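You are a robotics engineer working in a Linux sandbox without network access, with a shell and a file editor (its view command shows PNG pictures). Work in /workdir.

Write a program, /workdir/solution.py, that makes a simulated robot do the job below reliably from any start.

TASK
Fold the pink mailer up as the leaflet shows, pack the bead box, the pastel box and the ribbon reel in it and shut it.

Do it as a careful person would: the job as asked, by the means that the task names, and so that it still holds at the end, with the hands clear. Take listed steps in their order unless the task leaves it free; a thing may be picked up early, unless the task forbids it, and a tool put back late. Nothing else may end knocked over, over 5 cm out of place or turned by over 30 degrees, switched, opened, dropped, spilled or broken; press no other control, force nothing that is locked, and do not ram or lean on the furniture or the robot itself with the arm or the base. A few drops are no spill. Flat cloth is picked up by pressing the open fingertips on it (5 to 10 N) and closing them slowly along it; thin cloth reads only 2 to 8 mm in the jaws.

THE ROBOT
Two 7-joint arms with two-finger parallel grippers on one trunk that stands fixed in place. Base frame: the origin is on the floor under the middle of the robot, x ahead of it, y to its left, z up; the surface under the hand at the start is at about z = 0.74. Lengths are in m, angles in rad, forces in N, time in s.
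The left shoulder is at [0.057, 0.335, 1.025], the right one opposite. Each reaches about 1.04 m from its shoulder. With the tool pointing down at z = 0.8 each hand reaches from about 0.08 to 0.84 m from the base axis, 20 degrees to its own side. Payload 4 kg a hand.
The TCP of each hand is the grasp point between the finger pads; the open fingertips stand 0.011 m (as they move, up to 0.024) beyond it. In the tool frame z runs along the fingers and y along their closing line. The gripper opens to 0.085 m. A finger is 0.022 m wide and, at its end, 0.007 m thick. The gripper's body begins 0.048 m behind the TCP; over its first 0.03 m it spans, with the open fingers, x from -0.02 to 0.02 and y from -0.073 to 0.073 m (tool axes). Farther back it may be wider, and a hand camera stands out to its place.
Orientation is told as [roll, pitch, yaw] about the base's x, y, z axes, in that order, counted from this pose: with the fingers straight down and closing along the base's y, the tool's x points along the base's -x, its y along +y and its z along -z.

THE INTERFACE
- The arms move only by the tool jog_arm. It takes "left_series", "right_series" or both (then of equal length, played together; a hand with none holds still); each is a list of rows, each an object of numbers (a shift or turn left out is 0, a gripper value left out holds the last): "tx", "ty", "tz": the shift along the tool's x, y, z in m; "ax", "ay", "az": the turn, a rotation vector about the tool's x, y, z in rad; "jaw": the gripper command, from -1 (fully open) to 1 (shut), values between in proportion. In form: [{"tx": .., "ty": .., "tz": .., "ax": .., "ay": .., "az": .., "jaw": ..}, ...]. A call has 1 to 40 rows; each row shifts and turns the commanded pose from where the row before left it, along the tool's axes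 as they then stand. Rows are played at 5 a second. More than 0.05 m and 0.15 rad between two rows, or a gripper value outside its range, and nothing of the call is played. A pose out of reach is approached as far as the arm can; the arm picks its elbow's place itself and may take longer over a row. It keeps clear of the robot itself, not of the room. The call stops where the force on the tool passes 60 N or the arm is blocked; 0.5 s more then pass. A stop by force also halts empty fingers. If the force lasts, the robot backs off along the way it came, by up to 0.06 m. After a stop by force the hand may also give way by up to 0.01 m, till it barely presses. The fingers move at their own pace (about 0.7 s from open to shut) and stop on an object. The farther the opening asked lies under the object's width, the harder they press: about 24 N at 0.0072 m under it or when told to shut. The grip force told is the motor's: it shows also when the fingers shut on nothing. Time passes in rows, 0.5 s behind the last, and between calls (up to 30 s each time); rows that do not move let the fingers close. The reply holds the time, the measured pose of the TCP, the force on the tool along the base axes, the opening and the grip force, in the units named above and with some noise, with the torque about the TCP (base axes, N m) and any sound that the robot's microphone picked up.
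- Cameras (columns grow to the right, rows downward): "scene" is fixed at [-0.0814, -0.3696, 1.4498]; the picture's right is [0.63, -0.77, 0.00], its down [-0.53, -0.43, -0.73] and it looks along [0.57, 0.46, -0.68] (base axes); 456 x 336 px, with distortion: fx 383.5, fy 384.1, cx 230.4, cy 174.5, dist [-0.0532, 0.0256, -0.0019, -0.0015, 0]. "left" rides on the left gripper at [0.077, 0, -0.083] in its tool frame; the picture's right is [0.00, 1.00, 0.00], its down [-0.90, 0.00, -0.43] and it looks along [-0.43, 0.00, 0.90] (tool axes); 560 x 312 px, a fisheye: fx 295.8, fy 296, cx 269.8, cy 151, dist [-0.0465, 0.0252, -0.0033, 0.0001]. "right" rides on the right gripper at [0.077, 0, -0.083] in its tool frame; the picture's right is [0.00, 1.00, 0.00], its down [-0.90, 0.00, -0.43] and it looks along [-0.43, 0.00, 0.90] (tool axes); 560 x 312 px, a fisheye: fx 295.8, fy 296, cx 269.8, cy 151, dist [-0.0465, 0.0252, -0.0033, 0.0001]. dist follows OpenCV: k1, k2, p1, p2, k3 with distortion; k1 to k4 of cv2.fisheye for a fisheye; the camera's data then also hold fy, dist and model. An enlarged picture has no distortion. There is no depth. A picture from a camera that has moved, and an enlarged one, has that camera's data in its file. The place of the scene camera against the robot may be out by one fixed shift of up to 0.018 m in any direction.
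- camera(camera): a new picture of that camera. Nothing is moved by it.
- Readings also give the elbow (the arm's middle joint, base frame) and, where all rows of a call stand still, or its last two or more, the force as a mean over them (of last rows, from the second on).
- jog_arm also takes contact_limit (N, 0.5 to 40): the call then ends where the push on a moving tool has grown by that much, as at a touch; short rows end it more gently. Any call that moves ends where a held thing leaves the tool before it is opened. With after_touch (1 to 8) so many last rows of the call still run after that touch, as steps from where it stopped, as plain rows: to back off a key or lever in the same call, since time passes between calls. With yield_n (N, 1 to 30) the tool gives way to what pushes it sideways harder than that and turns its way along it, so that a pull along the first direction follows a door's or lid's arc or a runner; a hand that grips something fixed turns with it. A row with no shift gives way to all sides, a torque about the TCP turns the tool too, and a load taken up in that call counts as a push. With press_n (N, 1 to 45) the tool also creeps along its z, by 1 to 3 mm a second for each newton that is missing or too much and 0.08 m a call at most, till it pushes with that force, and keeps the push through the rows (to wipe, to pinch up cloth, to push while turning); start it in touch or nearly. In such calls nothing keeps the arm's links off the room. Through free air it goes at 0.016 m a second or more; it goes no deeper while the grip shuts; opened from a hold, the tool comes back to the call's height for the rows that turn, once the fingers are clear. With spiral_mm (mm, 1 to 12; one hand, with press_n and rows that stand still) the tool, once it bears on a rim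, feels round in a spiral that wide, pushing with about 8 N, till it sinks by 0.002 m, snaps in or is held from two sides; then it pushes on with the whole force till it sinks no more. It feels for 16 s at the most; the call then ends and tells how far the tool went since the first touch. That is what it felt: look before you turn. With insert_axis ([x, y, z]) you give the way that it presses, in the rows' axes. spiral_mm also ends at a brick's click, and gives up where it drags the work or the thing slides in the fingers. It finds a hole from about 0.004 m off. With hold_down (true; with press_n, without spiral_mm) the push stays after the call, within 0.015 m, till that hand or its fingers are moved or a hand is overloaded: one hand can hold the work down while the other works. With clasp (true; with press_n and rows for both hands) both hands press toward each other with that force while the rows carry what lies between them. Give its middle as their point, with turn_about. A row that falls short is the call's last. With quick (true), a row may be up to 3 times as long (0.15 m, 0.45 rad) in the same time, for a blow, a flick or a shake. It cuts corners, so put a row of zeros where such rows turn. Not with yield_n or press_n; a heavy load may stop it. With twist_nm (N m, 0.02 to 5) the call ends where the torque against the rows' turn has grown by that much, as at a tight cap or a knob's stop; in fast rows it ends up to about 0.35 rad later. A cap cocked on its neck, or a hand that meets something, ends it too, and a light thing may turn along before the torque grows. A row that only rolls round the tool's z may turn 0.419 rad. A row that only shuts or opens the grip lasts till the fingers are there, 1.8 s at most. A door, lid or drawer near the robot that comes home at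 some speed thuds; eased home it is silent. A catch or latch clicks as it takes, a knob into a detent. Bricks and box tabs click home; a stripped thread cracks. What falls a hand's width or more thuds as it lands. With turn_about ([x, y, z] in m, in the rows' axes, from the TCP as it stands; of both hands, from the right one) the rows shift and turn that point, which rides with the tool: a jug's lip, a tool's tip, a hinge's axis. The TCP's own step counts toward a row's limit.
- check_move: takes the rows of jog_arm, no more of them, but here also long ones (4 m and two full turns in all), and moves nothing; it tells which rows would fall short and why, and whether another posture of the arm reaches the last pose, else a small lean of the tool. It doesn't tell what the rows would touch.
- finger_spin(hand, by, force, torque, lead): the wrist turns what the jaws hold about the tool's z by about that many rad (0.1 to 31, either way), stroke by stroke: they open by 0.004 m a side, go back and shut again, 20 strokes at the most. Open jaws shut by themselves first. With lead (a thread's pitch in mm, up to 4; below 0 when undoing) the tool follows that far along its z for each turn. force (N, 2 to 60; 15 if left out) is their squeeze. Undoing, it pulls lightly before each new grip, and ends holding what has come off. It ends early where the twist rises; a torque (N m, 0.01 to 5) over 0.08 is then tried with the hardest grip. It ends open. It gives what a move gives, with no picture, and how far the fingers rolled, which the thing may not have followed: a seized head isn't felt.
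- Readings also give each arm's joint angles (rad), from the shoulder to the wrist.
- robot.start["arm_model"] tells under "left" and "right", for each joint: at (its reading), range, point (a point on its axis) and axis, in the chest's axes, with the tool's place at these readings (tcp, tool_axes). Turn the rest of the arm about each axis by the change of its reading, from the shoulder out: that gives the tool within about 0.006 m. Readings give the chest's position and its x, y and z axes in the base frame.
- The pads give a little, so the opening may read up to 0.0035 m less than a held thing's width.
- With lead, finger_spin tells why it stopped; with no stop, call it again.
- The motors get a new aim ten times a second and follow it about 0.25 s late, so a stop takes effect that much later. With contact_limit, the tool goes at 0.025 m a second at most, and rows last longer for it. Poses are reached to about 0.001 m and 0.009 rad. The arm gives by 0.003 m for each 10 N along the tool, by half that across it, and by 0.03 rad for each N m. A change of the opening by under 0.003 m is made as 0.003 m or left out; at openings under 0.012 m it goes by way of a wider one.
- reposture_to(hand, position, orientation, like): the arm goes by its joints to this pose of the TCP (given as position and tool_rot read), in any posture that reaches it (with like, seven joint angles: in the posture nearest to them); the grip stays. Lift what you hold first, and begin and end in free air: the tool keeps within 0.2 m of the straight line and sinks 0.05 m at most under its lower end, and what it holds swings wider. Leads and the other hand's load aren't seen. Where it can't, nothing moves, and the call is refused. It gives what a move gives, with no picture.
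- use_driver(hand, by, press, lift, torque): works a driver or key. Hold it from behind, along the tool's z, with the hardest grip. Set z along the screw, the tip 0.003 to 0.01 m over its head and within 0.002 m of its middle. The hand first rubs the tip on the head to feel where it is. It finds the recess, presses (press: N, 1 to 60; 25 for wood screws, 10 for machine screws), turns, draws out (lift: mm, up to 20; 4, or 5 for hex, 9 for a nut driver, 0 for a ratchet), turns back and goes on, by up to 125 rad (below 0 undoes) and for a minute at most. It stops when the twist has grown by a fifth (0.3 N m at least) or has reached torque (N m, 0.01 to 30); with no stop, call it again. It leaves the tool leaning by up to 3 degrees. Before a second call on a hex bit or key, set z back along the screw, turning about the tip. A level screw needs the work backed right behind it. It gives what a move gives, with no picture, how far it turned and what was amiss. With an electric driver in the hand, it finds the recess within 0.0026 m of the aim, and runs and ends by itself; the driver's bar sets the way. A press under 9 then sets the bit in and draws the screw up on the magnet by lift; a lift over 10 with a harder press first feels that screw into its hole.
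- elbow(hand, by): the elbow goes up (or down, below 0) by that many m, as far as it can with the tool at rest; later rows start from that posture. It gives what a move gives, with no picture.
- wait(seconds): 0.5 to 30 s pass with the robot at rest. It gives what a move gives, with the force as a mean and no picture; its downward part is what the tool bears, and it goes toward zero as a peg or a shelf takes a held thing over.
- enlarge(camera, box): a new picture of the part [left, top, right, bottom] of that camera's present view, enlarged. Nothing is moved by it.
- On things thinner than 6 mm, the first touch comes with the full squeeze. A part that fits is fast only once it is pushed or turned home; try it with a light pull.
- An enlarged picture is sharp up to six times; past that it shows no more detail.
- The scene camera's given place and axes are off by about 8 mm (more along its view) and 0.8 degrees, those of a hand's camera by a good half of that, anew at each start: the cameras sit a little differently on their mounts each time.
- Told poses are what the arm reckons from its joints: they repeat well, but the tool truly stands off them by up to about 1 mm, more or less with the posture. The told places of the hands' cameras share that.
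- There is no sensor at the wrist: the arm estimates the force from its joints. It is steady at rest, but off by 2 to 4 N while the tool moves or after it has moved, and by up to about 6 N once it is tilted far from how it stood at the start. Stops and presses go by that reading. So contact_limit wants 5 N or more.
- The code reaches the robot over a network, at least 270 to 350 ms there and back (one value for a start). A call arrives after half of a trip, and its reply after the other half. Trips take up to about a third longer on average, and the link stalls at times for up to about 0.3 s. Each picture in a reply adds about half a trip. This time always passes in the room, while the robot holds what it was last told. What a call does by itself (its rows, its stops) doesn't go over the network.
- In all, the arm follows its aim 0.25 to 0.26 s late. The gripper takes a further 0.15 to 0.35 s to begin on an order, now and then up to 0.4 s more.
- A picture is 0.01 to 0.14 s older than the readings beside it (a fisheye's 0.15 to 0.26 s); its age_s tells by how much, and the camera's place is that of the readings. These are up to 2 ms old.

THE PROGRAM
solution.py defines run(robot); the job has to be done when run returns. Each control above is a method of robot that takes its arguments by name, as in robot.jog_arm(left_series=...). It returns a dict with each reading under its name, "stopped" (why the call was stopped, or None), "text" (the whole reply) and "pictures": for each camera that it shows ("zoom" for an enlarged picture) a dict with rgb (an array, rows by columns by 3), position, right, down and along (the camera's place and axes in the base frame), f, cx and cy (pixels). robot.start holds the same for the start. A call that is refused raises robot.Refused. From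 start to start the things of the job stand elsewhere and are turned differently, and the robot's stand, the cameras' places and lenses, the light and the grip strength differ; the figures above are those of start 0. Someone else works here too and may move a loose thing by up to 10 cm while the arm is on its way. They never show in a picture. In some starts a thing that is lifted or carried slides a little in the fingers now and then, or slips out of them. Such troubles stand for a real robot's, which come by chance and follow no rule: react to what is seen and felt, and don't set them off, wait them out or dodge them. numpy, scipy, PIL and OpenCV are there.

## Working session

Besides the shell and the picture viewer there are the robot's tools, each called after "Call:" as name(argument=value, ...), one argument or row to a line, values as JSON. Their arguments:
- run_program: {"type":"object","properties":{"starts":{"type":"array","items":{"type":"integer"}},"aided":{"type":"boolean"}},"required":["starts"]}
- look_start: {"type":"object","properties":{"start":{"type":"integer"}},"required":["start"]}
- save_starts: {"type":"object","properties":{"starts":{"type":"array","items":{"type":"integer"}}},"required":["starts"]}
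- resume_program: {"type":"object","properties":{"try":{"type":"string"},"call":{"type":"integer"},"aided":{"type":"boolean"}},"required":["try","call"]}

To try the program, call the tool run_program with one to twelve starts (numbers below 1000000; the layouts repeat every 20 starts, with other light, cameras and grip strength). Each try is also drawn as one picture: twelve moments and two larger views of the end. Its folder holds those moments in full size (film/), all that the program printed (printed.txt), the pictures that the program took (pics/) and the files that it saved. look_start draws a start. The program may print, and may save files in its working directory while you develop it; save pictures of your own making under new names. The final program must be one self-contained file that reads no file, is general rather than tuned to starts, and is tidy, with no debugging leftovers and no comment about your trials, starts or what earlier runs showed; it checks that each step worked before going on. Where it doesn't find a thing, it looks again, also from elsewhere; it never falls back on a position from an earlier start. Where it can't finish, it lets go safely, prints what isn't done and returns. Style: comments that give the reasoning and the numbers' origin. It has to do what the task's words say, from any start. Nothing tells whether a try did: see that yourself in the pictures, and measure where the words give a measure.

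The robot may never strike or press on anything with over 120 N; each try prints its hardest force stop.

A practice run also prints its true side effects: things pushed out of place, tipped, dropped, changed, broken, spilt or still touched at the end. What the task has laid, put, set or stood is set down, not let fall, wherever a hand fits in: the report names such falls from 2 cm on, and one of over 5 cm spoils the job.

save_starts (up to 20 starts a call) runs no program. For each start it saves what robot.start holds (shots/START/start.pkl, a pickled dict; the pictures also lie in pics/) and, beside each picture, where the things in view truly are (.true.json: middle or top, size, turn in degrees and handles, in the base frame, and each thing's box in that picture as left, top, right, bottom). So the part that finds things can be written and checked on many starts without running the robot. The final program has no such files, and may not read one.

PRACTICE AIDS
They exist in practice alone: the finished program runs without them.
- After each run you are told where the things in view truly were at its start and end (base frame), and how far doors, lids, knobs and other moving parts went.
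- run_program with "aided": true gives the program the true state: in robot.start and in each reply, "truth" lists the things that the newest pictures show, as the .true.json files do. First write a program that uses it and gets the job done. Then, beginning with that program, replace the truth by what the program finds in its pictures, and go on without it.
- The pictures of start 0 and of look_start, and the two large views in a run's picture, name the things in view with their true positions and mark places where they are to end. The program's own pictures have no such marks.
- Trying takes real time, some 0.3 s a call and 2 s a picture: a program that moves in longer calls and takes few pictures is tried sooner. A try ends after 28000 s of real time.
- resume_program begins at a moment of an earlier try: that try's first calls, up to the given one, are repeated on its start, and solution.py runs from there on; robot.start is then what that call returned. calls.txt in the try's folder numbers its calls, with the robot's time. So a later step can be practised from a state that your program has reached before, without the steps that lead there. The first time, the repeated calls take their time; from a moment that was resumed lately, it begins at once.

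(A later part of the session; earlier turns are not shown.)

```bash
cd /workdir; cat src/c_fold.py
```

```text
# ---------------------------------------------------------------------------------------------
# The moves
#
# Poses are in the mailer's frame and written for its left side: "own" is the hand of the side
# being worked on, "other" the opposite one.
# ---------------------------------------------------------------------------------------------

REST = pose(-30, 215, 170, 20, (0, 15))
LOOK = pose(-85, 25, 235, 0, (5, 0))
PINCH = pose(-WALL_X, -30, 42, -90, (0, -25))


class Folding:
    def __init__(self, robot):
        self.arms = Arms(robot)
        self.box = None
        self.side = 1

    def hand(self, role):
        own = "left" if self.side == 1 else "right"
        return own if role == "own" else OTHER[own]

    def ways(self, roles):
        return {self.hand(r): [self.box.base(p, self.side) for p in way] for r, way in roles.items()}

    def aim(self, role):
        return self.box.local(self.arms.aim[self.hand(role)], self.side)

    def at(self, role):
        return self.box.local(self.arms.at[self.hand(role)], self.side)

    def go(self, step=40, **roles):
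        """A move that ends in free air."""
        self.arms.travel(self.ways(roles), step)

    def work(self, step=20, **roles):
        """A move that ends against the card."""
        stopped = self.arms.play(self.ways(roles), step)
        if stopped:
            raise Trouble("a move was stopped: " + stopped)

    def touch(self, role, depth=25):
        """Lowers a hand till it touches; returns its height there."""
        if not self.arms.feel(self.hand(role), self.box.base(shifted(self.aim(role), z=-depth), self.side)):
            raise Trouble("nothing was felt under the hand")
        return self.at(role)[2]

    def hold(self, role, newtons):
        self.touch(role)
        self.arms.press(self.hand(role), newtons)

    def let_go(self, role, rise=30):
        self.go(**{role: [shifted(self.aim(role), z=rise)]})

    def slide_blank(self, stops):
        """Slides the flat blank with a fingertip in each of two opposite inside corners."""
        box = self.box
        middle = (box.yaw + stops[-1][2]) / 2
        sx, sy = cage_corner(middle)
        grips = {}
        for role, s in (("own", 1), ("other", -1)):
            quarter = round((30 * s - middle) / 90)
            half = (7, 11) if quarter % 2 else (11, 7)
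            grips[role] = lambda out, z, s=s, q=quarter, h=half: pose(
                s * sx * (60 + h[0] + out), s * sy * (144 + h[1] + out), z, 90 * q)
        self.go(**{r: [g(12, 120), g(12, 24)] for r, g in grips.items()})
        height = {r: self.touch(r, 36) - 0.5 for r in grips}
        if max(height.values()) > 1.5:
            raise Trouble("a finger came down on something")
        self.work(step=3, **{r: [g(12, height[r]), g(0.6, height[r])] for r, g in grips.items()})
        way = [Mailer(*stop, box.table) for stop in stops]
        self.arms.play({self.hand(r): [m.base(g(0.6, height[r])) for m in way] for r, g in grips.items()}, step=5)
        box.x, box.y, box.yaw = stops[-1]
        self.go(**{r: [g(4, height[r] + 1), g(4, 30), g(4, 150)] for r, g in grips.items()})

    def front_wall(self, bite=8):
        y, reach = 30, LID_X - WALL_X - bite

        def edge(x, z, tilt=0):
            return with_point((-11, 0, 0), (x, y, z), 0, (-tilt, 0))

        def lift(table):
            return [edge(-WALL_X - reach * cos(a), table + reach * sin(a), 0.3 * a) for a in range(0, 41, 4)]

        def push(a):
            point, normal = outer_face("front", -WALL_X - 45, y, {"front": a})
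            return touching(point, normal, 0, ramp(a, (50, 110, 170), ((-12, 5), (-14, 15), (-18, 15))))

        holder = pose(42, y, CARD + 14, -90, (33, 0))
        above = pose(60, -100, 150, -90)
        self.go(own=[edge(-LID_X - 20, 150), edge(-LID_X - 7, 40), edge(-LID_X - 7, 9)],
                other=[above, shifted(holder, z=60), holder])
        self.hold("other", 28)
        held = self.at("other")
        table = self.touch("own")
        self.work(step=4, own=[edge(-WALL_X - reach, table - 0.5)])
        self.work(step=8, own=lift(table))
        self.note("lift 1")
        self.box.x, self.box.y, _ = self.box.point((self.at("other") - held)[:3])
        self.go(own=[edge(-LID_X - 12, 35, 6), edge(-LID_X - 12, 12), edge(-LID_X - 7, table + 0.3)])
        self.work(step=5, own=[edge(-WALL_X - reach, table)] + lift(table)[::2])
        self.note("lift 2")
        self.work(own=[push(a) for a in (55, 75, 95, 115, 130, 141)])
        self.arms.wait(9)
        self.go(own=[push(a) for a in (120, 100, 80, 65)] + [shifted(push(65), x=-5, z=90)])
        self.go(other=[shifted(self.aim("other"), z=60), above])
        self.box.folds["front"] = 81

    def pinch_front(self, grip=PINCH, **also):
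        """The other hand takes the front wall beside the thumb notch."""
        lean = RIM / 2 * cos(self.box.folds["front"])
        near = shifted(grip, x=-lean)
        self.go(other=[shifted(near, x=-10, z=90, gap=45), shifted(near, z=45, gap=45), shifted(near, gap=45)], **also)
        self.work(other=[near] * 3 + [grip])
        self.arms.holding[self.hand("other")] = 1.2
        self.arms.check_grips()

    def carry(self, x, y, grip=PINCH):
        """Slides the pinched mailer to another place."""
        self.box.x, self.box.y, self.box.yaw = x, y, 0
        self.work(other=[grip])

    def unpinch(self):
        self.arms.holding.pop(self.hand("other"), None)
        opened = shifted(self.aim("other"), x=-4, gap=40)
        self.go(other=[shifted(opened, x=4)] * 3 + [opened, shifted(opened, z=45), shifted(opened, x=-15, z=85)])

    def back_wall(self, place):
        def behind(a):
            point, normal = outer_face("tuck", 252, 57, {"back": a})
            lean = ramp(a, (15, 50, 90, 150), ((0, 70), (10, 68), (18, 58), (5, 35)))
            return touching(point, normal, 25, lean)

        def on(r, y, a, lean):
            return touching(*outer_face("back", WALL_X + r, y, {"back": a}), 25, lean)

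        def down(a):
            return on(40 / cos(180 - a), 0, a, (12, 8))

        under = pose(248, 57, 48, 25, (0, 70))
        grip = pose(*PINCH[:4])
        rolled = shifted(swung(grip, vec(0, 0, 0), (1, 0, 0), 25), y=-15, z=125)
        self.pinch_front(grip, own=[pose(30, 200, 180, 25, (0, 30))])
        self.carry(*place, grip)
        self.go(own=[shifted(under, y=110, z=80), shifted(under, y=100)])
        self.work(other=[shifted(grip, z=30), rolled])
        self.note("lifted")
        self.work(own=[under])
        self.work(other=[shifted(grip, z=60), shifted(grip, z=1)])
        self.note("lowered")
        self.unpinch()
        holder = pose(-15, -45, 32, 0, (-5, -35))
        self.go(other=[shifted(holder, z=70), holder])
        self.work(step=6, other=[shifted(holder, z=-18)])
        self.hold("other", 20)
        self.work(own=[behind(a) for a in range(25, 101, 15)], step=30)
        self.note("100")
        self.go(own=[behind(a) for a in range(85, 39, -15)])
        holder = pose(-5, -145, CARD + 16, 0, (0, -35))
        self.let_go("other")
        self.go(other=[holder])
        self.hold("other", 20)
        self.work(own=[behind(a) for a in range(55, 131, 15)] + [on(170, 35, 130, (14, 20)), down(132)], step=30)
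        self.work(own=[down(self.BACK)], step=4)
        for _ in range(3):
            short = self.at("own")[2] - down(self.BACK)[2]
            self.work(own=[shifted(self.aim("own"), z=-np.clip(short, -3, 4))], step=3)
            self.arms.wait(1.5)
        self.note(f"short {short:.1f}")
        self.go(own=[down(132), on(60, 10, 126, (12, 10)), on(170, 35, 124, (14, 20))] + [behind(a) for a in (120, 105, 90, 80)]
                + [shifted(behind(80), y=130), pose(90, 230, 150, 25, (10, 35))])
        self.let_go("other", 110)
        self.box.folds["back"] = 88

    def ears(self):
        def push(wall, a):
            name = "left %s ear" % wall
            x = (WALL_X + 16) * (1 if wall == "back" else -1)
            point, normal = outer_face(name, x, EAR_Y + 42, {wall: 90, name: a})
            leans = {"back": ((25, 44), (0, 48), (-15, 35), (-20, 15)), "front": ((-8, 0), (-8, 15), (0, 30), (8, 25))}
            return touching(point, normal, 0, ramp(a, (0, 45, 90, 160), leans[wall]))

        for wall in ("back", "front"):
            first = push(wall, -18 if wall == "front" else -48)
            if wall == "back":
                self.go(own=[shifted(first, x=-20, y=90, z=70), shifted(first, y=45, z=8), first])
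            else:
                self.go(own=[pose(-20, 140, 90, 0, (0, 15)), shifted(first, z=70), first])
            self.work(own=[push(wall, a) for a in range(-15, 166, 20)], step=12)
            self.go(own=[push(wall, a) for a in (140, 120, 100, 75)] + [shifted(push(wall, 75), y=35, z=40)])
            self.box.folds["%s %s ear" % (self.hand("own"), wall)] = 80
        self.note("ears")

    def right_back_wall(self):
        def behind(a):
            return touching(*outer_face("left wing", LID_X + 60, 112, {"back": a}), 10, (18, 62))

        self.go(own=[pose(-10, 190, 120, 10, (10, 55)), shifted(behind(68), y=60), behind(68)])
        self.work(own=[behind(85), behind(94)], step=6)
        self.go(own=[behind(88), behind(82), shifted(behind(82), y=70)], step=8)
        self.note("upright")

    def side_wall(self):
        x = -8

        def face(outer, over, reach=40):
            folds = {"left outer": outer, "left top": min(over, 90), "left inner": max(over - 90, 0)}
            return outer_face("left inner", x, INNER_Y + reach, folds)

        def astride(over, lean, slack, reach=40):
            point = face(90, over, reach)[0]
            gap = (OUTER_Y + 2 + slack - point[1]) / cos(lean)
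            return with_point((0, -gap / 2, 0), point, 0, (0, lean), gap)

        def astride_shut(z, gap):
            return pose(x, 90, z, gap=gap)

        grip = swung(PINCH, vec(-WALL_X, 0, 0), (0, -1, 0), 3)
        under = pose(x, 192, 27, 15, (0, 56))
        self.arms.heard = ""
        self.go(own=[shifted(under, y=55, z=60), shifted(under, y=55)])
        self.work(other=[swung(grip, vec(0, -OUTER_Y, 0), (1, 0, 0), 15)])
        self.work(own=[under])
        self.work(other=[grip])
        self.note("under")
        self.work(own=[touching(*face(a, 0), 15 - a / 6, (0, ramp(a, (30, 60, 90), (56, 52, 40)))) for a in range(30, 91, 10)], step=15)
        self.work(own=[touching(*face(90, a), 0, (0, 40 - a / 4)) for a in (10, 20, 30, 40)], step=8)
        self.work(own=[astride(55, 26, 8)] * 3 + [astride(a, 22, s) for a, s in ((65, 10), (75, 9), (85, 6), (95, 2))], step=6)
        self.note("95")
        for a in range(105, 176, 10):
            reach = ramp(a, (95, 145, 175), (40, 48, 32))
            self.work(own=[astride(a, ramp(a, (95, 165), (20, 2)), 0.5, reach)] * 2, step=3)
        self.work(own=[astride_shut(z, 0) for z in (33, 34, 35, 36, 37)], step=3)
        self.note("shut gap %.1f" % self.at("own")[6])
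        self.work(own=[astride_shut(28, 0)], step=2)
        self.work(own=[astride_shut(19, 0)], step=2)
        self.work(own=[astride_shut(18, 13)] * 3 + [astride_shut(12, 13)], step=2)
        self.go(own=[astride_shut(12, 30)] * 3 + [astride_shut(80, 30)] + [astride_shut(77, 0)] * 3)
        self.note("eased")
        self.arms.feel(self.hand("own"), self.box.base(astride_shut(55, 0), self.side), 15)
        clicked = "click" in self.arms.heard
        self.note("pressed")
        self.let_go("own", 60)
        if not clicked:
            raise Trouble("no click")
        for part in ("front ear", "back ear", "outer", "top", "inner"):
            self.box.folds[self.hand("own") + " " + part] = 90
        self.box.folds.update(front=90, back=90)

    def take(self, good):
        """Grips a good across its width and lifts it just over the others. Returns the grip at table level."""
        hand = self.hand("own")
        grip = self.grip_pose(good, good.place, self.grip_yaw(good), self.box.table)
        wide = min(good.width + 24, 85)
        opened = withdrawn(grip, tip_length(good.width) - tip_length(wide), wide)
        self.arms.travel({hand: [shifted(opened, z=45)] * 2 + [shifted(opened, z=22)]})
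        if self.arms.feel(hand, opened, 8):
            raise Trouble("a finger came down on something")
        self.arms.play({hand: [shifted(grip, gap=good.width - 9)] * 3})
        self.note("gripped %.1f" % self.arms.at[hand][6])
        if abs(self.arms.at[hand][6] - good.width) > 4.5:
            raise Trouble("the %s is not square between the fingers" % good.name)
        self.arms.holding[hand] = good.width - 6
        self.arms.travel({hand: [shifted(grip, z=32, gap=good.width - 9)]})

    def grip_yaw(self, good):
        return 0 if good.round else (good.yaw - 25 * self.side + 90) % 180 - 90 + 25 * self.side

    @staticmethod
    def grip_pose(good, place, yaw, floor):
        ahead = vec(cos(yaw), sin(yaw))
        low = 2.5 + 11 * abs(sin(good.lean)) + 8 * abs(sin(good.tilt))
        return pose(*(place - 8 * np.tan(np.radians(good.lean)) * ahead), floor + low, yaw, good.lean * ahead, good.width)

    def set_down(self, good, down, play):
        """Lowers a held good till it touches, and lets go of it. The pose is in the base frame."""
        hand = self.hand("own")
        if not self.arms.feel(hand, shifted(down, z=-7)):
            raise Trouble("nothing was felt under the %s" % good.name)
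        self.note("set down %.1f" % (self.arms.at[hand][2] - down[2]))
        del self.arms.holding[hand]
        loose = shifted(self.arms.at[hand], z=1.5, gap=good.width + 2 * play)
        self.arms.travel({hand: [loose] * 3 + [withdrawn(loose, 28)]})

    def put_in(self, good):
        level = self.grip_pose(good, vec(*good.berth), 0, CARD)
        down = swung(level, vec(*good.berth, CARD), (1, 0, 0), good.tilt)
        down = mirrored(shifted(down, z=good.width / 2 * abs(sin(good.tilt)), gap=good.width - 9), self.side)

        def carried(x, y, z):
            return pose(x, y, z, 0, (good.lean, 0), down[6])

        self.go(own=[carried(-20, 200, 42), carried(-15, 150, 100), carried(0, 70, 100),
                     shifted(down, x=-8, z=85), shifted(down, x=-2, z=45), shifted(down, z=26)])
        self.set_down(good, self.box.base(down, self.side), 4)
        self.go(own=[shifted(self.aim("own"), x=-15, z=75)])

    def tuck(self):
        crease = vec(WALL_X, 0, CARD / 2 + TUCK_X - WALL_X)

        def rolled(a):
            return swung(pose(WALL_X, 55, crease[2] + 25, 270, (0, 82)), crease, (0, -1, 0), a)

        wide = shifted(rolled(0), x=8, gap=70)
        self.go(own=[pose(20, 220, 220, 270, (0, 45), 70), shifted(wide, y=90), wide])
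        self.work(own=[shifted(wide, gap=0)] * 4 + [rolled(0)])
        self.note("tuck gripped %.1f" % self.at("own")[6])
        self.work(own=[rolled(a) for a in range(10, 111, 10)])
        self.work(own=[rolled(a) for a in range(100, 54, -15)])
        opened = shifted(rolled(55), gap=40)
        self.go(own=[opened] * 3 + [shifted(opened, y=130)])
        self.box.folds["tuck"] = 55

    def wing(self):
        def push(a):
            point, normal = outer_face("left wing", LID_X + 40, WING_Y + 35, {"back": 90, "left wing": a})
            return touching(point, normal, 10, ramp(a, (0, 45, 90, 165), ((18, 62), (0, 62), (-15, 60), (-24, 56))))

        first = push(-35)
        self.go(own=[pose(30, 230, 170, 10, (0, 55)), shifted(first, y=50, z=10), first])
        self.work(own=[push(a) for a in range(-15, 166, 20)] + [push(168)], step=12)
        self.arms.wait(3)
        self.note("wing in")
        self.go(own=[push(a) for a in (145, 125, 105, 80)] + [shifted(push(80), y=60, z=20)])
        self.box.folds[self.hand("own") + " wing"] = 88

    def shut_lid(self):
        gap = 62

        def face(name, along, opening, tuck=0, y=0):
            return outer_face(name, TUCK_X + along, y, {"back": 90, "lid": 90 - opening, "tuck": tuck})

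        def push(opening):
            return touching(*face("lid", -25, opening, y=-40), 10, ramp(opening, (35, 90), ((15, 35), (30, 48))))

        def vee(opening, tuck):
            front = face("tuck", 28, opening, tuck)[0]
            along = optimize.brentq(lambda s: np.linalg.norm(face("lid", -s, opening)[0] - front) - gap, 0, 110)
            rear = face("lid", -along, opening)[0]
            return pose(*(front + rear) / 2, 90, (np.degrees(np.arctan2(front[2] - rear[2], rear[0] - front[0])), 0), gap)

        def last(opening):
            return with_point((0, -42.5, 0), face("lid", -gap - 2, opening)[0], 90, (6, 0), 85)

        holder = with_point((0, -7, 0), (-33, -88, RIM + 8), 0, (0, -38))
        self.go(other=[shifted(holder, x=-20, y=-50, z=60), shifted(holder, y=-10, z=15), holder],
                own=[pose(70, 200, 200, 10, (20, 40)), shifted(push(102), x=15, y=170), shifted(push(102), x=15), push(102)])
        self.hold("other", 16)
        self.work(own=[push(a) for a in range(90, 35, -9)], step=12)
        self.note("lid 36")
        self.go(own=[push(50), push(62), push(72), shifted(push(72), x=10, y=40, z=55), pose(0, 45, 195, 90, (22, 0), gap)])
        backstop = touching(vec(WALL_X + CARD / 2 + 0.5, -2, 48), vec(1, 0, 0), 0, (26, -58))
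        beside = [shifted(backstop, x=-10, y=-145, z=35), shifted(backstop, x=12, y=-115, z=10), shifted(backstop, x=8)]
        self.go(other=[shifted(holder, z=3), withdrawn(holder, 70)] + beside + [backstop])
        self.work(own=[vee(a, t) for a, t in ((54, 64), (46, 80), (40, 98), (35, 115))], step=10)
        self.note("vee 35")
        self.work(own=[vee(a, 115) for a in (29, 23, 19)], step=5)
        self.note("vee 18")
        self.work(own=[last(19)] * 3 + [last(a) for a in (12, 6, 0, -3)], step=5)
        self.note("down")
        self.arms.wait(4)
        self.let_go("own", 70)
        self.go(other=beside[::-1] + [shifted(beside[0], y=-30, z=60)])
        self.box.folds.update({"lid": 88, "tuck": 90, "left wing": 90, "right wing": 90})
```

```bash
cd /workdir; cat src/d_job.py; cat dev/wrap.py dev/m1.py dev/fake.py dev/mk.sh
```

```text
# ---------------------------------------------------------------------------------------------
# Making room
# ---------------------------------------------------------------------------------------------

def cage_corner(yaw):
    """The blank's inside corner that lies farthest to the left at this turn."""
    return max(((sx, sy) for sx in (1, -1) for sy in (1, -1)), key=lambda c: (yawed(yaw) @ (71 * c[0], 151 * c[1], 0))[1])


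def slide_stops(box, x, y):
    """The blank's way to (x, y) and yaw 0, in legs of a quarter turn at most.

    It is moved before it is turned, as only the goal is known to leave room for the lid to swing.
    Crosswise it stays 40 mm farther from the table's edge, to keep the near finger on the table.
    """
    start = vec(box.x, box.y, box.yaw)
    if abs(box.yaw) > 95:
        legs = [[start, vec(x + 40, y, box.yaw), vec(x + 40, y, np.sign(box.yaw) * 90)]]
        legs.append([legs[0][-1], vec(x, y, 0)])
    else:
        legs = [[start, vec(x + ramp(abs(box.yaw), (30, 90), (0, 40)), y, box.yaw), vec(x, y, 0)]]
    return [[a + (b - a) * t for a, b in zip(leg, leg[1:]) for t in np.linspace(0, 1, 11)[1:]] for leg in legs]


def taken_up(chart, box, flat, upright):
    """For each square of the map, how far it is from all that the blank or a low hand will sweep."""
    swept = np.zeros(chart.points.shape[:2], np.uint8)

    def mark(points):
        cv2.fillPoly(swept, [np.round(chart.cells(points)[:, ::-1]).astype(np.int32)], 1)

    for stop in [(box.x, box.y, box.yaw)] + sum(slide_stops(box, *flat), []):
        blank = Mailer(*stop, 0)
        for *_, outline in PANELS.values():
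            mark(blank.point(at_height(np.array(outline, float), 0)))
        mark(blank.point([(-100, -180, 0), (100, -180, 0), (100, 180, 0), (-100, 180, 0)]))
    near, far = min(flat[0], upright[0]), max(flat[0], upright[0])
    for x0, x1, y0, y1 in ((near - 150, far + 135, -165, 165), (near - 62, far + 62, -230, 230),
                           (upright[0] - 40, upright[0] + 25, -275, 275)):
        mark(vec((x0, y0), (x1, y0), (x1, y1), (x0, y1)) + (0, flat[1]))
    return ndimage.distance_transform_edt(swept == 0) * chart.CELL


# ---------------------------------------------------------------------------------------------
# The job
# ---------------------------------------------------------------------------------------------

class Job(Folding):
    def __init__(self, robot):
        super().__init__(robot)
        self.cameras = {h: Camera() for h in HANDS}
        self.goods = [Good("bead box", "blue", 56, 42, (24, 42), lean=-18, tilt=17),
                      Good("ribbon reel", "red", 50, 50, (27, -29), lean=-18, tilt=-8, round_=True),
                      Good("pastel box", "green", 40, 70, (-28, -10))]
        self.bench = self.chart = None

    def view(self, hand):
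        return View(self.arms.picture(hand), self.cameras[hand])

    def overview(self, height=1080):
        """Both hands look down from three sides, which also tells a camera's shift from a thing's."""
        pictures = []
        for p in (pose(400, 130, height, 0, (22, 0)), pose(470, 160, height, 90, (0, 18)), pose(540, 130, height, 180, (-10, 0))):
            self.arms.travel({h: [mirrored(p, SIDE[h])] for h in HANDS})
            pictures += [(h, self.arms.picture(h)) for h in HANDS]
        self.arms.travel({h: [mirrored(pose(450, 200, 1020, 20), SIDE[h])] for h in HANDS})
        return pictures

    def survey(self):
        for h in HANDS:
            self.arms.straighten(h, mirrored(pose(450, 250, 1000, 30), SIDE[h]))
        pictures = self.overview()
        for h, camera in self.cameras.items():
            camera.balance([p for hand, p in pictures if hand == h])
        views = [View(p, self.cameras[h]) for h, p in pictures]
        share, *guess = TableMap(views, 740).find_blank()

        def shape_of(values):
            self.cameras["left"].mount[:], self.cameras["right"].mount[:] = values[4:10], values[10:]
            return mailer_shape(Mailer(*values[:4]))

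        values, fitting = fit_outline(views, "pink", shape_of, np.r_[guess, 740, np.zeros(12)],
                                      [30, 30, 10, 1] + [4, 4, 4, 0.4, 0.4, 0.4] * 2)
        shape_of(values)
        if share < 0.4 or fitting < 400:
            raise Trouble("the flat mailer was not found")
        self.box = Mailer(values[0], values[1], wrap(values[2]), values[3])
        self.chart = TableMap(views, self.box.table)
        self.bench = self.chart.find_bench()
        for good in self.goods:
            find_good(good, views, self.box.table, self.beside_mailer)

    def beside_mailer(self, points):
        """Where on the table a loose thing can be."""
        local = (points - (self.box.x, self.box.y)) @ yawed(self.box.yaw)[:2, :2]
        return (self.bench.inside(points) > -10) & (self.bench.from_leaflet(points) > 0) & (np.abs(local) > (75, 105)).any(axis=-1)

    def look(self, role="other"):
        """Looks at the mailer from above its front and updates its place. Returns the folds as seen."""
        side = 1 if role == "own" else -1
        self.go(**{role: [mirrored(LOOK, side)], "own" if role == "other" else "other": [mirrored(REST, -side)]})
        self.sight = self.view(self.hand(role))
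        seen, misfit = track_mailer([self.sight], self.box)
        self.note("look %s misfit %.3f" % (vec(seen.x, seen.y, seen.yaw), misfit), seen=seen)
        self.box.x, self.box.y, self.box.yaw = seen.x, seen.y, seen.yaw
        return seen.folds

    def spot(self, good):
        """Brings the hand over a good and looks till it lies where it was expected."""
        for attempt in range(6):
            if good.place is None:
                self.go(own=[shifted(self.aim("own"), z=100, gap=0), REST], other=[mirrored(REST, -1)])
                views = [View(p, self.cameras[h]) for h, p in self.overview(1080 - 40 * (attempt // 2))]
                if not find_good(good, views, self.box.table, self.beside_mailer):
                    good.place = None
                    continue
            side = 1 if good.place[1] > self.box.y else -1
            if side != self.side:
                self.go(own=[shifted(self.aim("own"), z=60, gap=0), REST])
                self.side = side
            hand, expected, yaw = self.hand("own"), good.place, self.grip_yaw(good)
            hover = pose(*(expected + 25 * vec(cos(yaw), sin(yaw))), self.box.table + 85, yaw)
            self.arms.travel({hand: [shifted(hover, z=45), hover]})
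            if not find_good(good, [self.view(hand)], self.box.table, self.beside_mailer):
                good.place = None
            elif np.linalg.norm(good.place - expected) < 15 and abs(self.grip_yaw(good) - yaw) < 100:
                self.note("%s at %s yaw %.0f fit %.2f" % (good.name, good.place, good.yaw, good.fit), good=good)
                return
        raise Trouble("the %s was not found" % good.name)

    def make_room(self):
        """Chooses where to work and moves the goods that lie in the way."""
        bench, chart = self.bench, self.chart
        x = min(bench.near + 165, bench.foot - END_X - 22)
        best = None
        for y in np.arange(-60, 61, 10):
            flat, upright = vec(x, y), vec(max(450, x), y)
            free = taken_up(chart, self.box, flat, upright)
            in_way = [g for g in self.goods if g.place is not None and chart.look_up(free, g.place[None])[0] < g.radius + 4]
            cost = len(in_way) + abs(y) / 200 + 10 * (bench.inside(flat - (0, 180)) < 0)
            if best is None or cost < best[0]:
                best = cost, flat, upright, free, in_way
        _, self.flat, self.upright, free, in_way = best
        self.note("plan %s %s %s" % (self.flat, self.upright, [g.name for g in in_way]))
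        for good in in_way:
            room = np.minimum.reduce([free - 8, bench.inside(chart.points) - 10, bench.from_leaflet(chart.points) - 35]
                                     + [np.linalg.norm(chart.points - g.place, axis=-1) - g.radius - 28
                                        for g in self.goods if g is not good and g.place is not None]) - good.radius
            way = np.linalg.norm(chart.points - good.place, axis=-1)
            reach = (chart.points[..., 0] > 300) & (chart.points[..., 0] < 720)
            berth = chart.points.reshape(-1, 2)[np.where(reach, way - 50 * np.minimum(room, 0), np.inf).argmin()]
            self.spot(good)
            self.take(good)
            down = shifted(self.grip_pose(good, berth, 0, self.box.table), gap=good.width - 9)
            self.arms.travel({self.hand("own"): [shifted(down, z=32), shifted(down, z=12)]})
            self.set_down(good, down, 8)
            self.arms.travel({self.hand("own"): [shifted(down, z=130, gap=0)]})
            good.place, good.yaw = berth, 0

    def square_up(self):
        self.side = 1
        for _ in range(5):
            self.look()
            if np.abs(vec(self.box.x, self.box.y) - self.flat).max() < 6 and abs(self.box.yaw) < 2.5:
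                return
            self.slide_blank(slide_stops(self.box, *self.flat)[0])
        raise Trouble("the blank could not be laid square")

    def pack(self, good):
        self.spot(good)
        self.take(good)
        self.put_in(good)
        self.look("own")

    def fold(self):
        self.side = 1
        self.front_wall()
        self.box.folds["front"] = self.look()["front"]
        self.back_wall(self.flat)
        self.look()
        self.pinch_front()
        self.carry(*self.upright)
        self.ears()
        self.unpinch()
        self.side = -1
        self.look()
        self.pinch_front()
        self.ears()
        self.right_back_wall()
        self.side_wall()
        self.unpinch()
        self.side = 1
        self.look()
        self.pinch_front()
        self.side_wall()
        self.unpinch()
        self.look()

    def shut(self):
        if self.side != 1:
            self.side = 1
            self.look()
        else:
            self.look()
        self.pinch_front()
        self.tuck()
        self.wing()
        self.unpinch()
        self.side = -1
        self.look()
        self.pinch_front()
        self.wing()
        self.unpinch()
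        self.look()
        self.shut_lid()
        self.look()

    def all(self):
        self.survey()
        self.make_room()
        self.square_up()
        self.fold()
        for good in self.goods:
            self.pack(good)
        self.shut()


import os, pickle
np.set_printoptions(precision=1, suppress=True, linewidth=170)
START = int(os.getcwd().split('start')[-1].split('_')[0]) if 'start' in os.getcwd() else 0
VAR = START // 20
def ab(n): return ''.join(w[0] for w in n.split()).upper() if n != 'lid' else 'LID'


class Dev(Job):
    BACK = 152
    def __init__(self, robot):
        super().__init__(robot)
        self.truth = {}; self.n = -1; self.shown = {}; self.rec = []
        a = self.arms
        read = a.read
        def reading(reply):
            for t in reply.get('truth') or []:
                self.truth[t['name']] = t
            if reply.get('stopped') and 'as was asked' not in reply['stopped'] and 'left the tool' not in reply['stopped']: print('   STOP', self.n + 1, reply['stopped'][:110])
            r = read(reply); self.n += 1
            with open('log.txt', 'a') as f:
                f.write(f"{self.n} t={reply.get('clock')} " + ' | '.join(f"{h[0].upper()} aim {a.aim[h]} off {a.at[h]-a.aim[h]} f {a.force[h]} q {np.round(reply.get(h+'_joint angles', 0), 1)}" for h in HANDS) + ' | ' + self.state() + '\n      ' + ' / '.join(l for l in reply.get('text', '').split('\n') if not any(l.startswith(k) for k in ('left_', 'right_', 'left joints', 'right joints', 'chest', 'clock', 'truth')))[:400] + '\n')
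            for h, p in (reply.get('pictures') or {}).items():
                if self.n > 0 and p and self.box: pickle.dump((h, p, self.cameras[h].mount, self.cameras[h].cast, vars(self.box), self.truth), open(f'view{self.n:03d}.pkl', 'wb'))
            return r
        a.read = reading
        reading(robot.start)

    def state(self):
        m = self.truth.get('pink mailer')
        if not m: return ''
        return (f"M {m['centre'][0]*1000:.0f},{m['centre'][1]*1000:.0f},{m['centre'][2]*1000-741:.0f} y{wrap(m['yaw']+90):.0f} t{m['tilt']} | "
              + ' '.join(f"{ab(n[12:])}{t['now']:.0f}" for n, t in sorted(self.truth.items()) if 'now' in t and 'mailer' in n and abs(t['now']) > 1.5))

    def note(self, tag, seen=None, good=None):
        a = self.arms; f = lambda h: ','.join(f'{v:.0f}' for v in a.force[h])
        extra = ''
        if seen: extra = ' || ' + ' '.join(f'{ab(n)}{v:.0f}' for n, v in seen.folds.items() if abs(v) > 2 and abs(v - 90) > 1)
        if good and good.name in self.truth: t = self.truth[good.name]; extra = f" || true {np.array(t['centre'])*1e3} {t['yaw']}"
        with open('notes.txt', 'a') as o:
            o.write(f"#{self.n} {tag} t={a.reply.get('clock')} fL {f('left')} fR {f('right')} | {self.state()}{extra}\n")
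        with open(f'state{self.n:03d}.pkl', 'wb') as o:
            if seen: pickle.dump(dict(box=vars(seen) | dict(folds=dict(self.box.folds)), aim=a.aim, side=self.side, bench=vars(self.bench), cams={h: vars(c) for h, c in self.cameras.items()},
                                 goods=[(g.place, g.yaw) for g in self.goods], flat=getattr(self, 'flat', None), upright=getattr(self, 'upright', None)), o)
        if not seen: os.remove(f'state{self.n:03d}.pkl')


def guarded(robot, body):
    j = Dev(robot)
    try:
        body(j)
    except Trouble as e:
        import traceback
        print('TROUBLE', e, [f'{t.name}:{t.lineno}' for t in traceback.extract_tb(e.__traceback__)][2:]); j.note('at trouble')
def run(robot): guarded(robot, Job.all)
# runs solution.py against the kinematic stand-in: fake.py layout [y] [-v]
import sys,os,json,glob; sys.path.insert(0,'/workdir/dev'); sys.path.insert(0,'/workdir'); os.chdir('/tmp')
import chk, solution as S, numpy as np
L=int(sys.argv[1]); T={}
for f in glob.glob(f'/workdir/shots/{L}/pics/*.true.json'):
    for t in json.load(open(f))['things']: T[t['name']]=t
B=json.load(open('/workdir/dev/bench.json'))[str(L)]
F=chk.Fake(740.5)
S.Arms.check_grips=lambda s:None
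S.Folding.touch=lambda s,r,depth=25:(s.work(**{r:[S.shifted(s.aim(r),z=-{36:24}.get(depth,9))]}),s.at(r)[2])[1]
def feel(s,h,t,limit=6):
    s.play({h:[t]},step=4); return limit!=8
S.Arms.feel=feel
def note(self,tag,**k):
    F.tag=tag
    if 'plan' in tag: print(L,tag)
def survey(s):
    for h in S.HANDS: s.arms.straighten(h,S.mirrored(S.pose(450,250,1000,30),S.SIDE[h]))
    s.overview(); m=T['pink mailer']; s.box=S.Mailer(m['centre'][0]*1e3,m['centre'][1]*1e3,S.wrap(m['yaw']+90),740)
    s.chart=S.TableMap([],740); s.bench=S.Bench(0,*B)
    for g in s.goods: g.place=np.array(T[g.name]['centre'][:2])*1e3; g.yaw=T[g.name]['yaw']+90*('pastel' in g.name); g.fit=1
S.Dev.note=note; S.Dev.survey=survey; S.Dev.view=lambda s,h:None
S.track_mailer=lambda v,b:(b,0); S.find_good=lambda *a:True
take=S.Folding.take
def tk(s,g):
    rep=F.rep
    def r(*a):
        o=rep(*a); k=s.hand('own')+'_finger_gap'; o[k]=max(o[k],g.width/1000); return o
    F.rep=r; take(s,g); F.rep=rep
S.Folding.take=tk
if len(sys.argv)>2:
    mr=S.Job.make_room
    def m(s):
        mr(s); s.flat[1]=s.upright[1]=float(sys.argv[2])
    S.Job.make_room=m
if hasattr(S,'FAKE'): S.FAKE(F)
S.run(F); print('time',round(F.clock),'calls',F.n)
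#!/bin/bash
# mk.sh main.py : builds solution.py for a dev run
cd /workdir; cat src/[a-y]_*.py dev/wrap.py dev/$1 > solution.py; python3 -m py_compile solution.py
```

```bash
cd /workdir; cat dev/chk.py; cat dev/lib.py dev/t5.py; diff <(cat dev/c_fold_033.py) src/c_fold.py | head -150; nproc; ls runs
```

```text
# local geometry checker
import sys,numpy as np,cv2
sys.path.insert(0,'/workdir/dev'); sys.path.insert(0,'/workdir/src')
from a_base import *
import kin
from scipy.spatial import cKDTree
np.set_printoptions(precision=1,suppress=True,linewidth=170)
def boxpts(x0,x1,y0,y1,s0,s1,d=5):
    g=lambda a,b:np.linspace(a,b,max(2,int(abs(b-a)/d)+2))
    X,Y,S=np.meshgrid(g(x0,x1),g(y0,y1),g(s0,s1),indexing='ij')
    m=np.zeros(X.shape,bool); m[[0,-1]]=1; m[:,[0,-1]]=1; m[:,:,[0,-1]]=1
    return np.c_[X[m],Y[m],-S[m]]
_c={}
def hull(gap):
    gap=round(max(gap,0))
    if gap in _c: return _c[gap]
    g=gap/2; P=[]; back=23.6-tip_length(gap)
    for s in (1,-1):
        P+= [boxpts(-11,11,s*g,s*(g+7),0,5.5,3),boxpts(-11,11,s*g,s*(g+12.5),5.5,35,3)]
        for t in np.arange(35,100-back,3.):
            w=np.interp(t,[35,45,88-back,105-back],[g+12.5,g+27,63+10*g/42.5,55+10*g/42.5]); x=np.interp(t,[40,41,60,61],[11,15,15,18])
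            P.append(boxpts(-x,x,s*np.interp(t,[35,45,71-back],[g,g+2,8]),s*w,t,t+.1,5))
    tipn=sum(len(p) for p in P[:2])
    o=-back
    P+=[boxpts(-20,20,-40,40,71.6+o,125+o,7),boxpts(-56,0,-20,20,108+o,146+o,7),boxpts(0,97,-18,18,108+o,140+o,7),boxpts(0,78,-50,50,160+o,195+o,8)]
    a=np.arange(0,360,12.)
    for t in np.arange(112,380,10.): r=np.interp(t,[112,125,150,160],[30,37,37,45]); P.append(np.c_[r*cos(a),r*sin(a),np.full(len(a),-t-o)])
    _c[gap]=np.vstack(P); return _c[gap]
def cloud(p): return hull(p[6])@axes(p).T+p[:3]
def segd(P,poly):
    d=np.full(len(P),1e9); ins=np.zeros(len(P),bool)
    for a,b in zip(poly,np.roll(poly,-1,0)):
        e=b-a
        if e@e<1e-9: continue
        t=np.clip((P-a)@e/(e@e),0,1); d=np.minimum(d,np.linalg.norm(P-a-t[:,None]*e,axis=1))
        if a[1]!=b[1]: ins^=((a[1]>P[:,1])!=(b[1]>P[:,1]))&(P[:,0]<a[0]+(P[:,1]-a[1])*e[0]/e[1])
    return np.where(ins,0,d),ins,d
def clear(p,folds,skip_tip=0,thr=12):
    H=hull(p[6]); C=cloud(p)[-H[:,2]>=skip_tip]; S=-H[-H[:,2]>=skip_tip,2]; out={}
    for n,(T,s) in panel_places(folds).items():
        L=(C-s)@T; m=np.abs(L[:,2]-1.5)<thr+2
        if not m.any(): continue
        d,ins,e=segd(L[m,:2],np.array(PANELS[n][3],float)); dz=np.abs(L[m,2]-1.5)-1.5
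        D=np.where(ins,dz,np.hypot(d,np.maximum(dz,0))); i=D.argmin()
        if D[i]<thr: out[n]=(round(D[i]),round(S[m][i]))
    out['z']=round(C[S>30][:,2].min())
    return out
def hands(p,q): return round(cKDTree(cloud(p)).query(cloud(q))[0].min())
def render(items,folds,name,size=420,ctr=(20,0,80),sc=0.75):
    ims=[]
    for az,el in ((-90,89.9),(-90,0),(180,0),(-140,25)):
        f=-vec(cos(az)*cos(el),sin(az)*cos(el),sin(el)); r=np.cross(f,(0,0,1)); r/=np.linalg.norm(r); u=np.cross(r,f)
        pr=lambda P:np.c_[size/2+sc*(P-ctr)@r,size/2-sc*(P-ctr)@u].astype(np.int32)
        im=np.full((size,size,3),255,np.uint8)
        for p,col in zip(items,((200,120,0),(0,140,0),(0,0,0))):
            for x,y in pr(cloud(p)):
                if 0<=x<size and 0<=y<size: im[y,x]=col
        for n,(T,s) in panel_places(folds).items():
            cv2.polylines(im,[pr(np.c_[np.array(PANELS[n][3]),np.full(len(PANELS[n][3]),1.5)]@T.T+s)],True,(120,0,255),1,cv2.LINE_AA)
        ims.append(im)
    im=np.hstack(ims)
    if name: cv2.imwrite(name,im)
    return im
class Fake:
    """kinematic stand-in: tracks rows with IK, reports reach and clearances"""
    class Refused(Exception): pass
    def __init__(s,floor=743.,verbose=True):
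        s.q={h:kin.Q0[h].copy() for h in HANDS}; s.T={h:kin.fk(h,s.q[h])[:2] for h in HANDS}; s.gap={h:85. for h in HANDS}
        s.clock=0; s.n=0; s.stop_z=floor; s.verbose=verbose; s.start=s.rep(); s.tag=''
    def rep(s,stopped=None):
        r=dict(clock=s.clock,stopped=stopped,text='',pictures={},heard='click')
        for h in HANDS:
            p,R=s.T[h]; r[h+'_position']=list(p); r[h+'_tool_rot']=list(Rotation.from_matrix(R@FINGERS_DOWN).as_euler('xyz')); r[h+'_force']=[0,0,0]; r[h+'_torque']=[0,0,0]
            r[h+'_finger_gap']=s.gap[h]/1000; r[h+'_joint angles']=list(s.q[h]); r[h+'_gripper_force']=0
        return r
    def P(s,h):
        p,R=s.T[h]; return vec(*(p*1000+R[:,2]*tip_length(s.gap[h])),*attitude(R,0),s.gap[h])
    def reposture_to(s,hand,position,orientation,like):
        s.T[hand]=(np.array(position),Rotation.from_euler('xyz',orientation).as_matrix()@FINGERS_DOWN); s.q[hand],e,er=kin.ik(hand,*s.T[hand],np.array(like),it=40,null=0); s.clock+=2; s.n+=1
        if e>1e-3: print('  reposture fails',hand)
        return s.rep()
    def wait(s,seconds): s.clock+=seconds; return s.rep()
    def camera(s,camera): r=s.rep(); r['pictures']={camera:None}; return r
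    def jog_arm(s,left_series=None,right_series=None,**kw):
        ser={h:x for h,x in (('left',left_series),('right',right_series)) if x}; n=len(next(iter(ser.values()))); assert n<=40
        s.n+=1; worst={h:0 for h in ser}; hh=999; zz=999; tr=999; stopped=None; sh=999; j7=0
        for i in range(n):
            for h,x in ser.items():
                r=x[i]; t=vec(*[r.get(k,0) for k in('tx','ty','tz')]); w=vec(*[r.get(k,0) for k in('ax','ay','az')])
                assert np.linalg.norm(t)<=.05 and (np.linalg.norm(w)<=.15 or (np.linalg.norm(t)<1e-6 and abs(w[2])<=.419)),(r,s.tag)
                p,R=s.T[h]; s.T[h]=(p+R@t,R@kin.rv(w)); s.gap[h]=42.5*(1-r['jaw']) if 'jaw' in r else s.gap[h]
                s.q[h],e,er=kin.ik(h,*s.T[h],s.q[h],it=12,null=0.2); worst[h]=max(worst[h],e*1000,er*300)
                W=(s.T[h][0]-.3095*s.T[h][1][:,2])*1000; sh=min(sh,np.linalg.norm(W-(58,335*SIDE[h],1025))); j7=max(j7,abs(s.q[h][6]))
                C=cloud(s.P(h)); zz=min(zz,C[-hull(s.gap[h])[:,2]>30,2].min()-740); tr=min(tr,np.hypot(C[:,0],C[:,1]).min())
                if 'contact_limit' in kw and C[:,2].min()<s.stop_z and (R@t)[2]<-.001: stopped='touch as was asked'
            if i%2==0 or i==n-1: hh=min(hh,hands(s.P('left'),s.P('right')))
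            s.clock+=.2
            if stopped: break
        s.clock+=.9
        flags=[f'IK {h} {worst[h]:.0f}' for h in ser if worst[h]>1]+[t for t,c in ((f'hands {hh}',hh<30),(f'low {zz:.0f}',zz<15),(f'trunk {tr:.0f}',tr<130),(f'shoulder {sh:.0f}',sh<262),(f'j7 {j7:.2f}',j7>2.9)) if c]
        if flags and s.verbose: print(f'  call {s.n} {s.tag}:',', '.join(flags))
        return s.rep(stopped)
import sys,glob
exec(''.join(open(f).read() for f in sorted(glob.glob('/workdir/src/[a-y]_*.py'))))
np.set_printoptions(precision=1,suppress=True,linewidth=170)
exec(open('/workdir/dev/lib.py').read())
import pickle,time
for s in (3,4,8,9,15,34):
    pics,T=pickle.load(open(f'runs/034_start{s}/survey.pkl','rb'))
    cams={h:Camera() for h in HANDS}
    for h in HANDS: cams[h].balance([p for k,p in pics if k==h])
    views=[View(p,cams[h]) for h,p in pics]; M=TableMap(views,740); b=M.find_blank(); t1=time.time()
    def shape(v):
        cams['left'].mount[:],cams['right'].mount[:]=v[4:10],v[10:16]
        return mailer_shape(Mailer(*v[:4]))
    v,n=fit_outline(views,'pink',shape,np.r_[b[1:],740,np.zeros(12)],[30,30,10,.5]+[4,4,4,.4,.4,.4]*2); sh=shape(v)
    B=M.find_bench(); L=T.get('mailer leaflet')
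    print(s,vars(B),L and (np.array(B.squared(np.array(L['centre'])*1e3))-(96.5,0),L['yaw']+90))
    for g,off in ((Good('bead box','blue',56,42,0),0),(Good('ribbon reel','red',50,50,0,round_=True),0),(Good('pastel box','green',40,70,0),90)):
        t=time.time(); ok=find_good(g,views,v[3],lambda p:(B.inside(p)>0)&(B.from_leaflet(p)>0))
        print('   ',g.name,ok,g.place-np.array(T[g.name]['centre'][:2])*1e3,0 if g.round else round((g.yaw-T[g.name]['yaw']-off+90)%180-90,1),round(g.fit,2),round(time.time()-t,1),end='')
    print()
4c4
< # The job
---
> # The moves
9a10,11
> REST = pose(-30, 215, 170, 20, (0, 15))
> LOOK = pose(-85, 25, 235, 0, (5, 0))
55,59c57
<     def home(self):
<         for h in HANDS:
<             self.arms.straighten(h, mirrored(pose(450, 250, 1000, 30), SIDE[h]))
< 
<     def square_up(self, x, y, yaw):
---
>     def slide_blank(self, stops):
62,64c60,61
<         middle = (box.yaw + yaw) / 2
<         corners = [(sx, sy) for sx in (1, -1) for sy in (1, -1)]
<         sx, sy = max(corners, key=lambda c: (yawed(middle) @ (71 * c[0], 151 * c[1], 0))[1])
---
>         middle = (box.yaw + stops[-1][2]) / 2
>         sx, sy = cage_corner(middle)
71,72c68,71
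<         self.go(**{r: [g(12, 120), g(12, 12)] for r, g in grips.items()})
<         height = {r: self.touch(r) - 0.5 for r in grips}
---
>         self.go(**{r: [g(12, 120), g(12, 24)] for r, g in grips.items()})
>         height = {r: self.touch(r, 36) - 0.5 for r in grips}
>         if max(height.values()) > 1.5:
>             raise Trouble("a finger came down on something")
74,77c73,75
<         first, last = vec(box.x, box.y, box.yaw), vec(x, y, yaw)
<         stops = [Mailer(*(first + (last - first) * t), box.table) for t in np.linspace(0, 1, 9)[1:]]
<         self.arms.play({self.hand(r): [m.base(g(0.6, height[r])) for m in stops] for r, g in grips.items()}, step=5)
<         box.x, box.y, box.yaw = last
---
>         way = [Mailer(*stop, box.table) for stop in stops]
>         self.arms.play({self.hand(r): [m.base(g(0.6, height[r])) for m in way] for r, g in grips.items()}, step=5)
>         box.x, box.y, box.yaw = stops[-1]
80,81c78,79
<     def front_wall(self):
<         y, reach = 30, LID_X - WALL_X - 8
---
>     def front_wall(self, bite=8):
>         y, reach = 30, LID_X - WALL_X - bite
93a92
>         above = pose(60, -100, 150, -90)
95c94
<                 other=[pose(60, -100, 150, -90), shifted(holder, z=60), holder])
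---
>                 other=[above, shifted(holder, z=60), holder])
108d106
<         self.note("held")
110c108
<         self.let_go("other")
---
>         self.go(other=[shifted(self.aim("other"), z=60), above])
112d109
<         self.note("front")
118c115
<         self.go(other=[shifted(near, z=70, gap=45), shifted(near, gap=45)], **also)
---
>         self.go(other=[shifted(near, x=-10, z=90, gap=45), shifted(near, z=45, gap=45), shifted(near, gap=45)], **also)
123c120
<     def carry(self, x, y, yaw):
---
>     def carry(self, x, y, grip=PINCH):
125,126c122,123
<         self.box.x, self.box.y, self.box.yaw = x, y, yaw
<         self.work(other=[PINCH])
---
>         self.box.x, self.box.y, self.box.yaw = x, y, 0
>         self.work(other=[grip])
128c125
<     def unpinch(self, away=(0, 0, 80)):
---
>     def unpinch(self):
131c128
<         self.go(other=[shifted(opened, x=4)] * 3 + [opened, shifted(opened, *away)])
---
>         self.go(other=[shifted(opened, x=4)] * 3 + [opened, shifted(opened, z=45), shifted(opened, x=-15, z=85)])
133c130
<     def back_wall(self):
---
>     def back_wall(self, place):
138a136,141
>         def on(r, y, a, lean):
>             return touching(*outer_face("back", WALL_X + r, y, {"back": a}), 25, lean)
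> 
>         def down(a):
>             return on(40 / cos(180 - a), 0, a, (12, 8))
> 
142,144c145,147
<         self.go(other=[shifted(self.aim("other"), z=60)], own=[pose(30, 200, 180, 25, (0, 30))])
<         self.pinch_front(grip, own=[shifted(under, y=110, z=80), shifted(under, y=100)])
<         self.note("pinched")
---
>         self.pinch_front(grip, own=[pose(30, 200, 180, 25, (0, 30))])
>         self.carry(*place, grip)
>         self.go(own=[shifted(under, y=110, z=80), shifted(under, y=100)])
148d150
<         self.note("under")
154d155
<         self.note("released")
157d157
<         self.note("held")
165,170d164
<         def on(r, y, a, lean):
<             return touching(*outer_face("back", WALL_X + r, y, {"back": a}), 25, lean)
< 
<         def down(a):
<             return on(40 / cos(180 - a), 0, a, (12, 8))
< 
173d166
<         self.note("149")
178,179c171
<             self.note(f"short {short:.1f}")
<         self.note("held", True)
---
>         self.note(f"short {short:.1f}")
182c174
<         self.let_go("other")
---
>         self.let_go("other", 110)
184d175
<         self.note("back wall")
201d191
<             self.note(wall + " ear in")
203c193,194
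<             self.note(wall + " ear")
---
>             self.box.folds["%s %s ear" % (self.hand("own"), wall)] = 80
>         self.note("ears")
211d201
<         self.note("upright")
215c205
<     def side_wall(self, resume=False):
---
>     def side_wall(self):
233,242c223,231
<         if not resume:
<             self.go(own=[shifted(under, y=55, z=60), shifted(under, y=55)])
<             self.work(other=[swung(grip, vec(0, -OUTER_Y, 0), (1, 0, 0), 15)])
<             self.work(own=[under])
<             self.work(other=[grip])
<             self.note("under")
<             self.work(own=[touching(*face(a, 0), 15 - a / 6, (0, ramp(a, (30, 60, 90), (56, 52, 40)))) for a in range(30, 91, 10)], step=15)
<             self.work(own=[touching(*face(90, a), 0, (0, 40 - a / 4)) for a in (10, 20, 30, 40)], step=8)
<             self.work(own=[astride(55, 26, 8)] * 3 + [astride(a, 22, s) for a, s in ((65, 10), (75, 9), (85, 6), (95, 2))], step=6)
<             self.note("95", True)
2
002_start19
003_start11
004_start11
005_start11
006_start11
007_start11
008_start11
009_start11
009_start4
010_start11
010_start31
010_start51
010_start71
011_start11
011_start31
012_start11
012_start31
013_start11
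013_start21
013_start51
013_start71
014_start11
014_start31
015_start11
015_start31
015_start51
015_start71
016_start11
016_start31
017_start11
018_start11
018_start31
018_start51
018_start71
019_start11
019_start31
020_start11
020_start3
021_start11
021_start3
022_start11
022_start3
023_start11
023_start23
024_start11
025_start11
026_start11
026_start31
027_start11
027_start31
028_start31
029_start11
030_start11
031_start11
032_start11
033_start11
034_start15
034_start3
034_start34
034_start4
034_start8
034_start9
```

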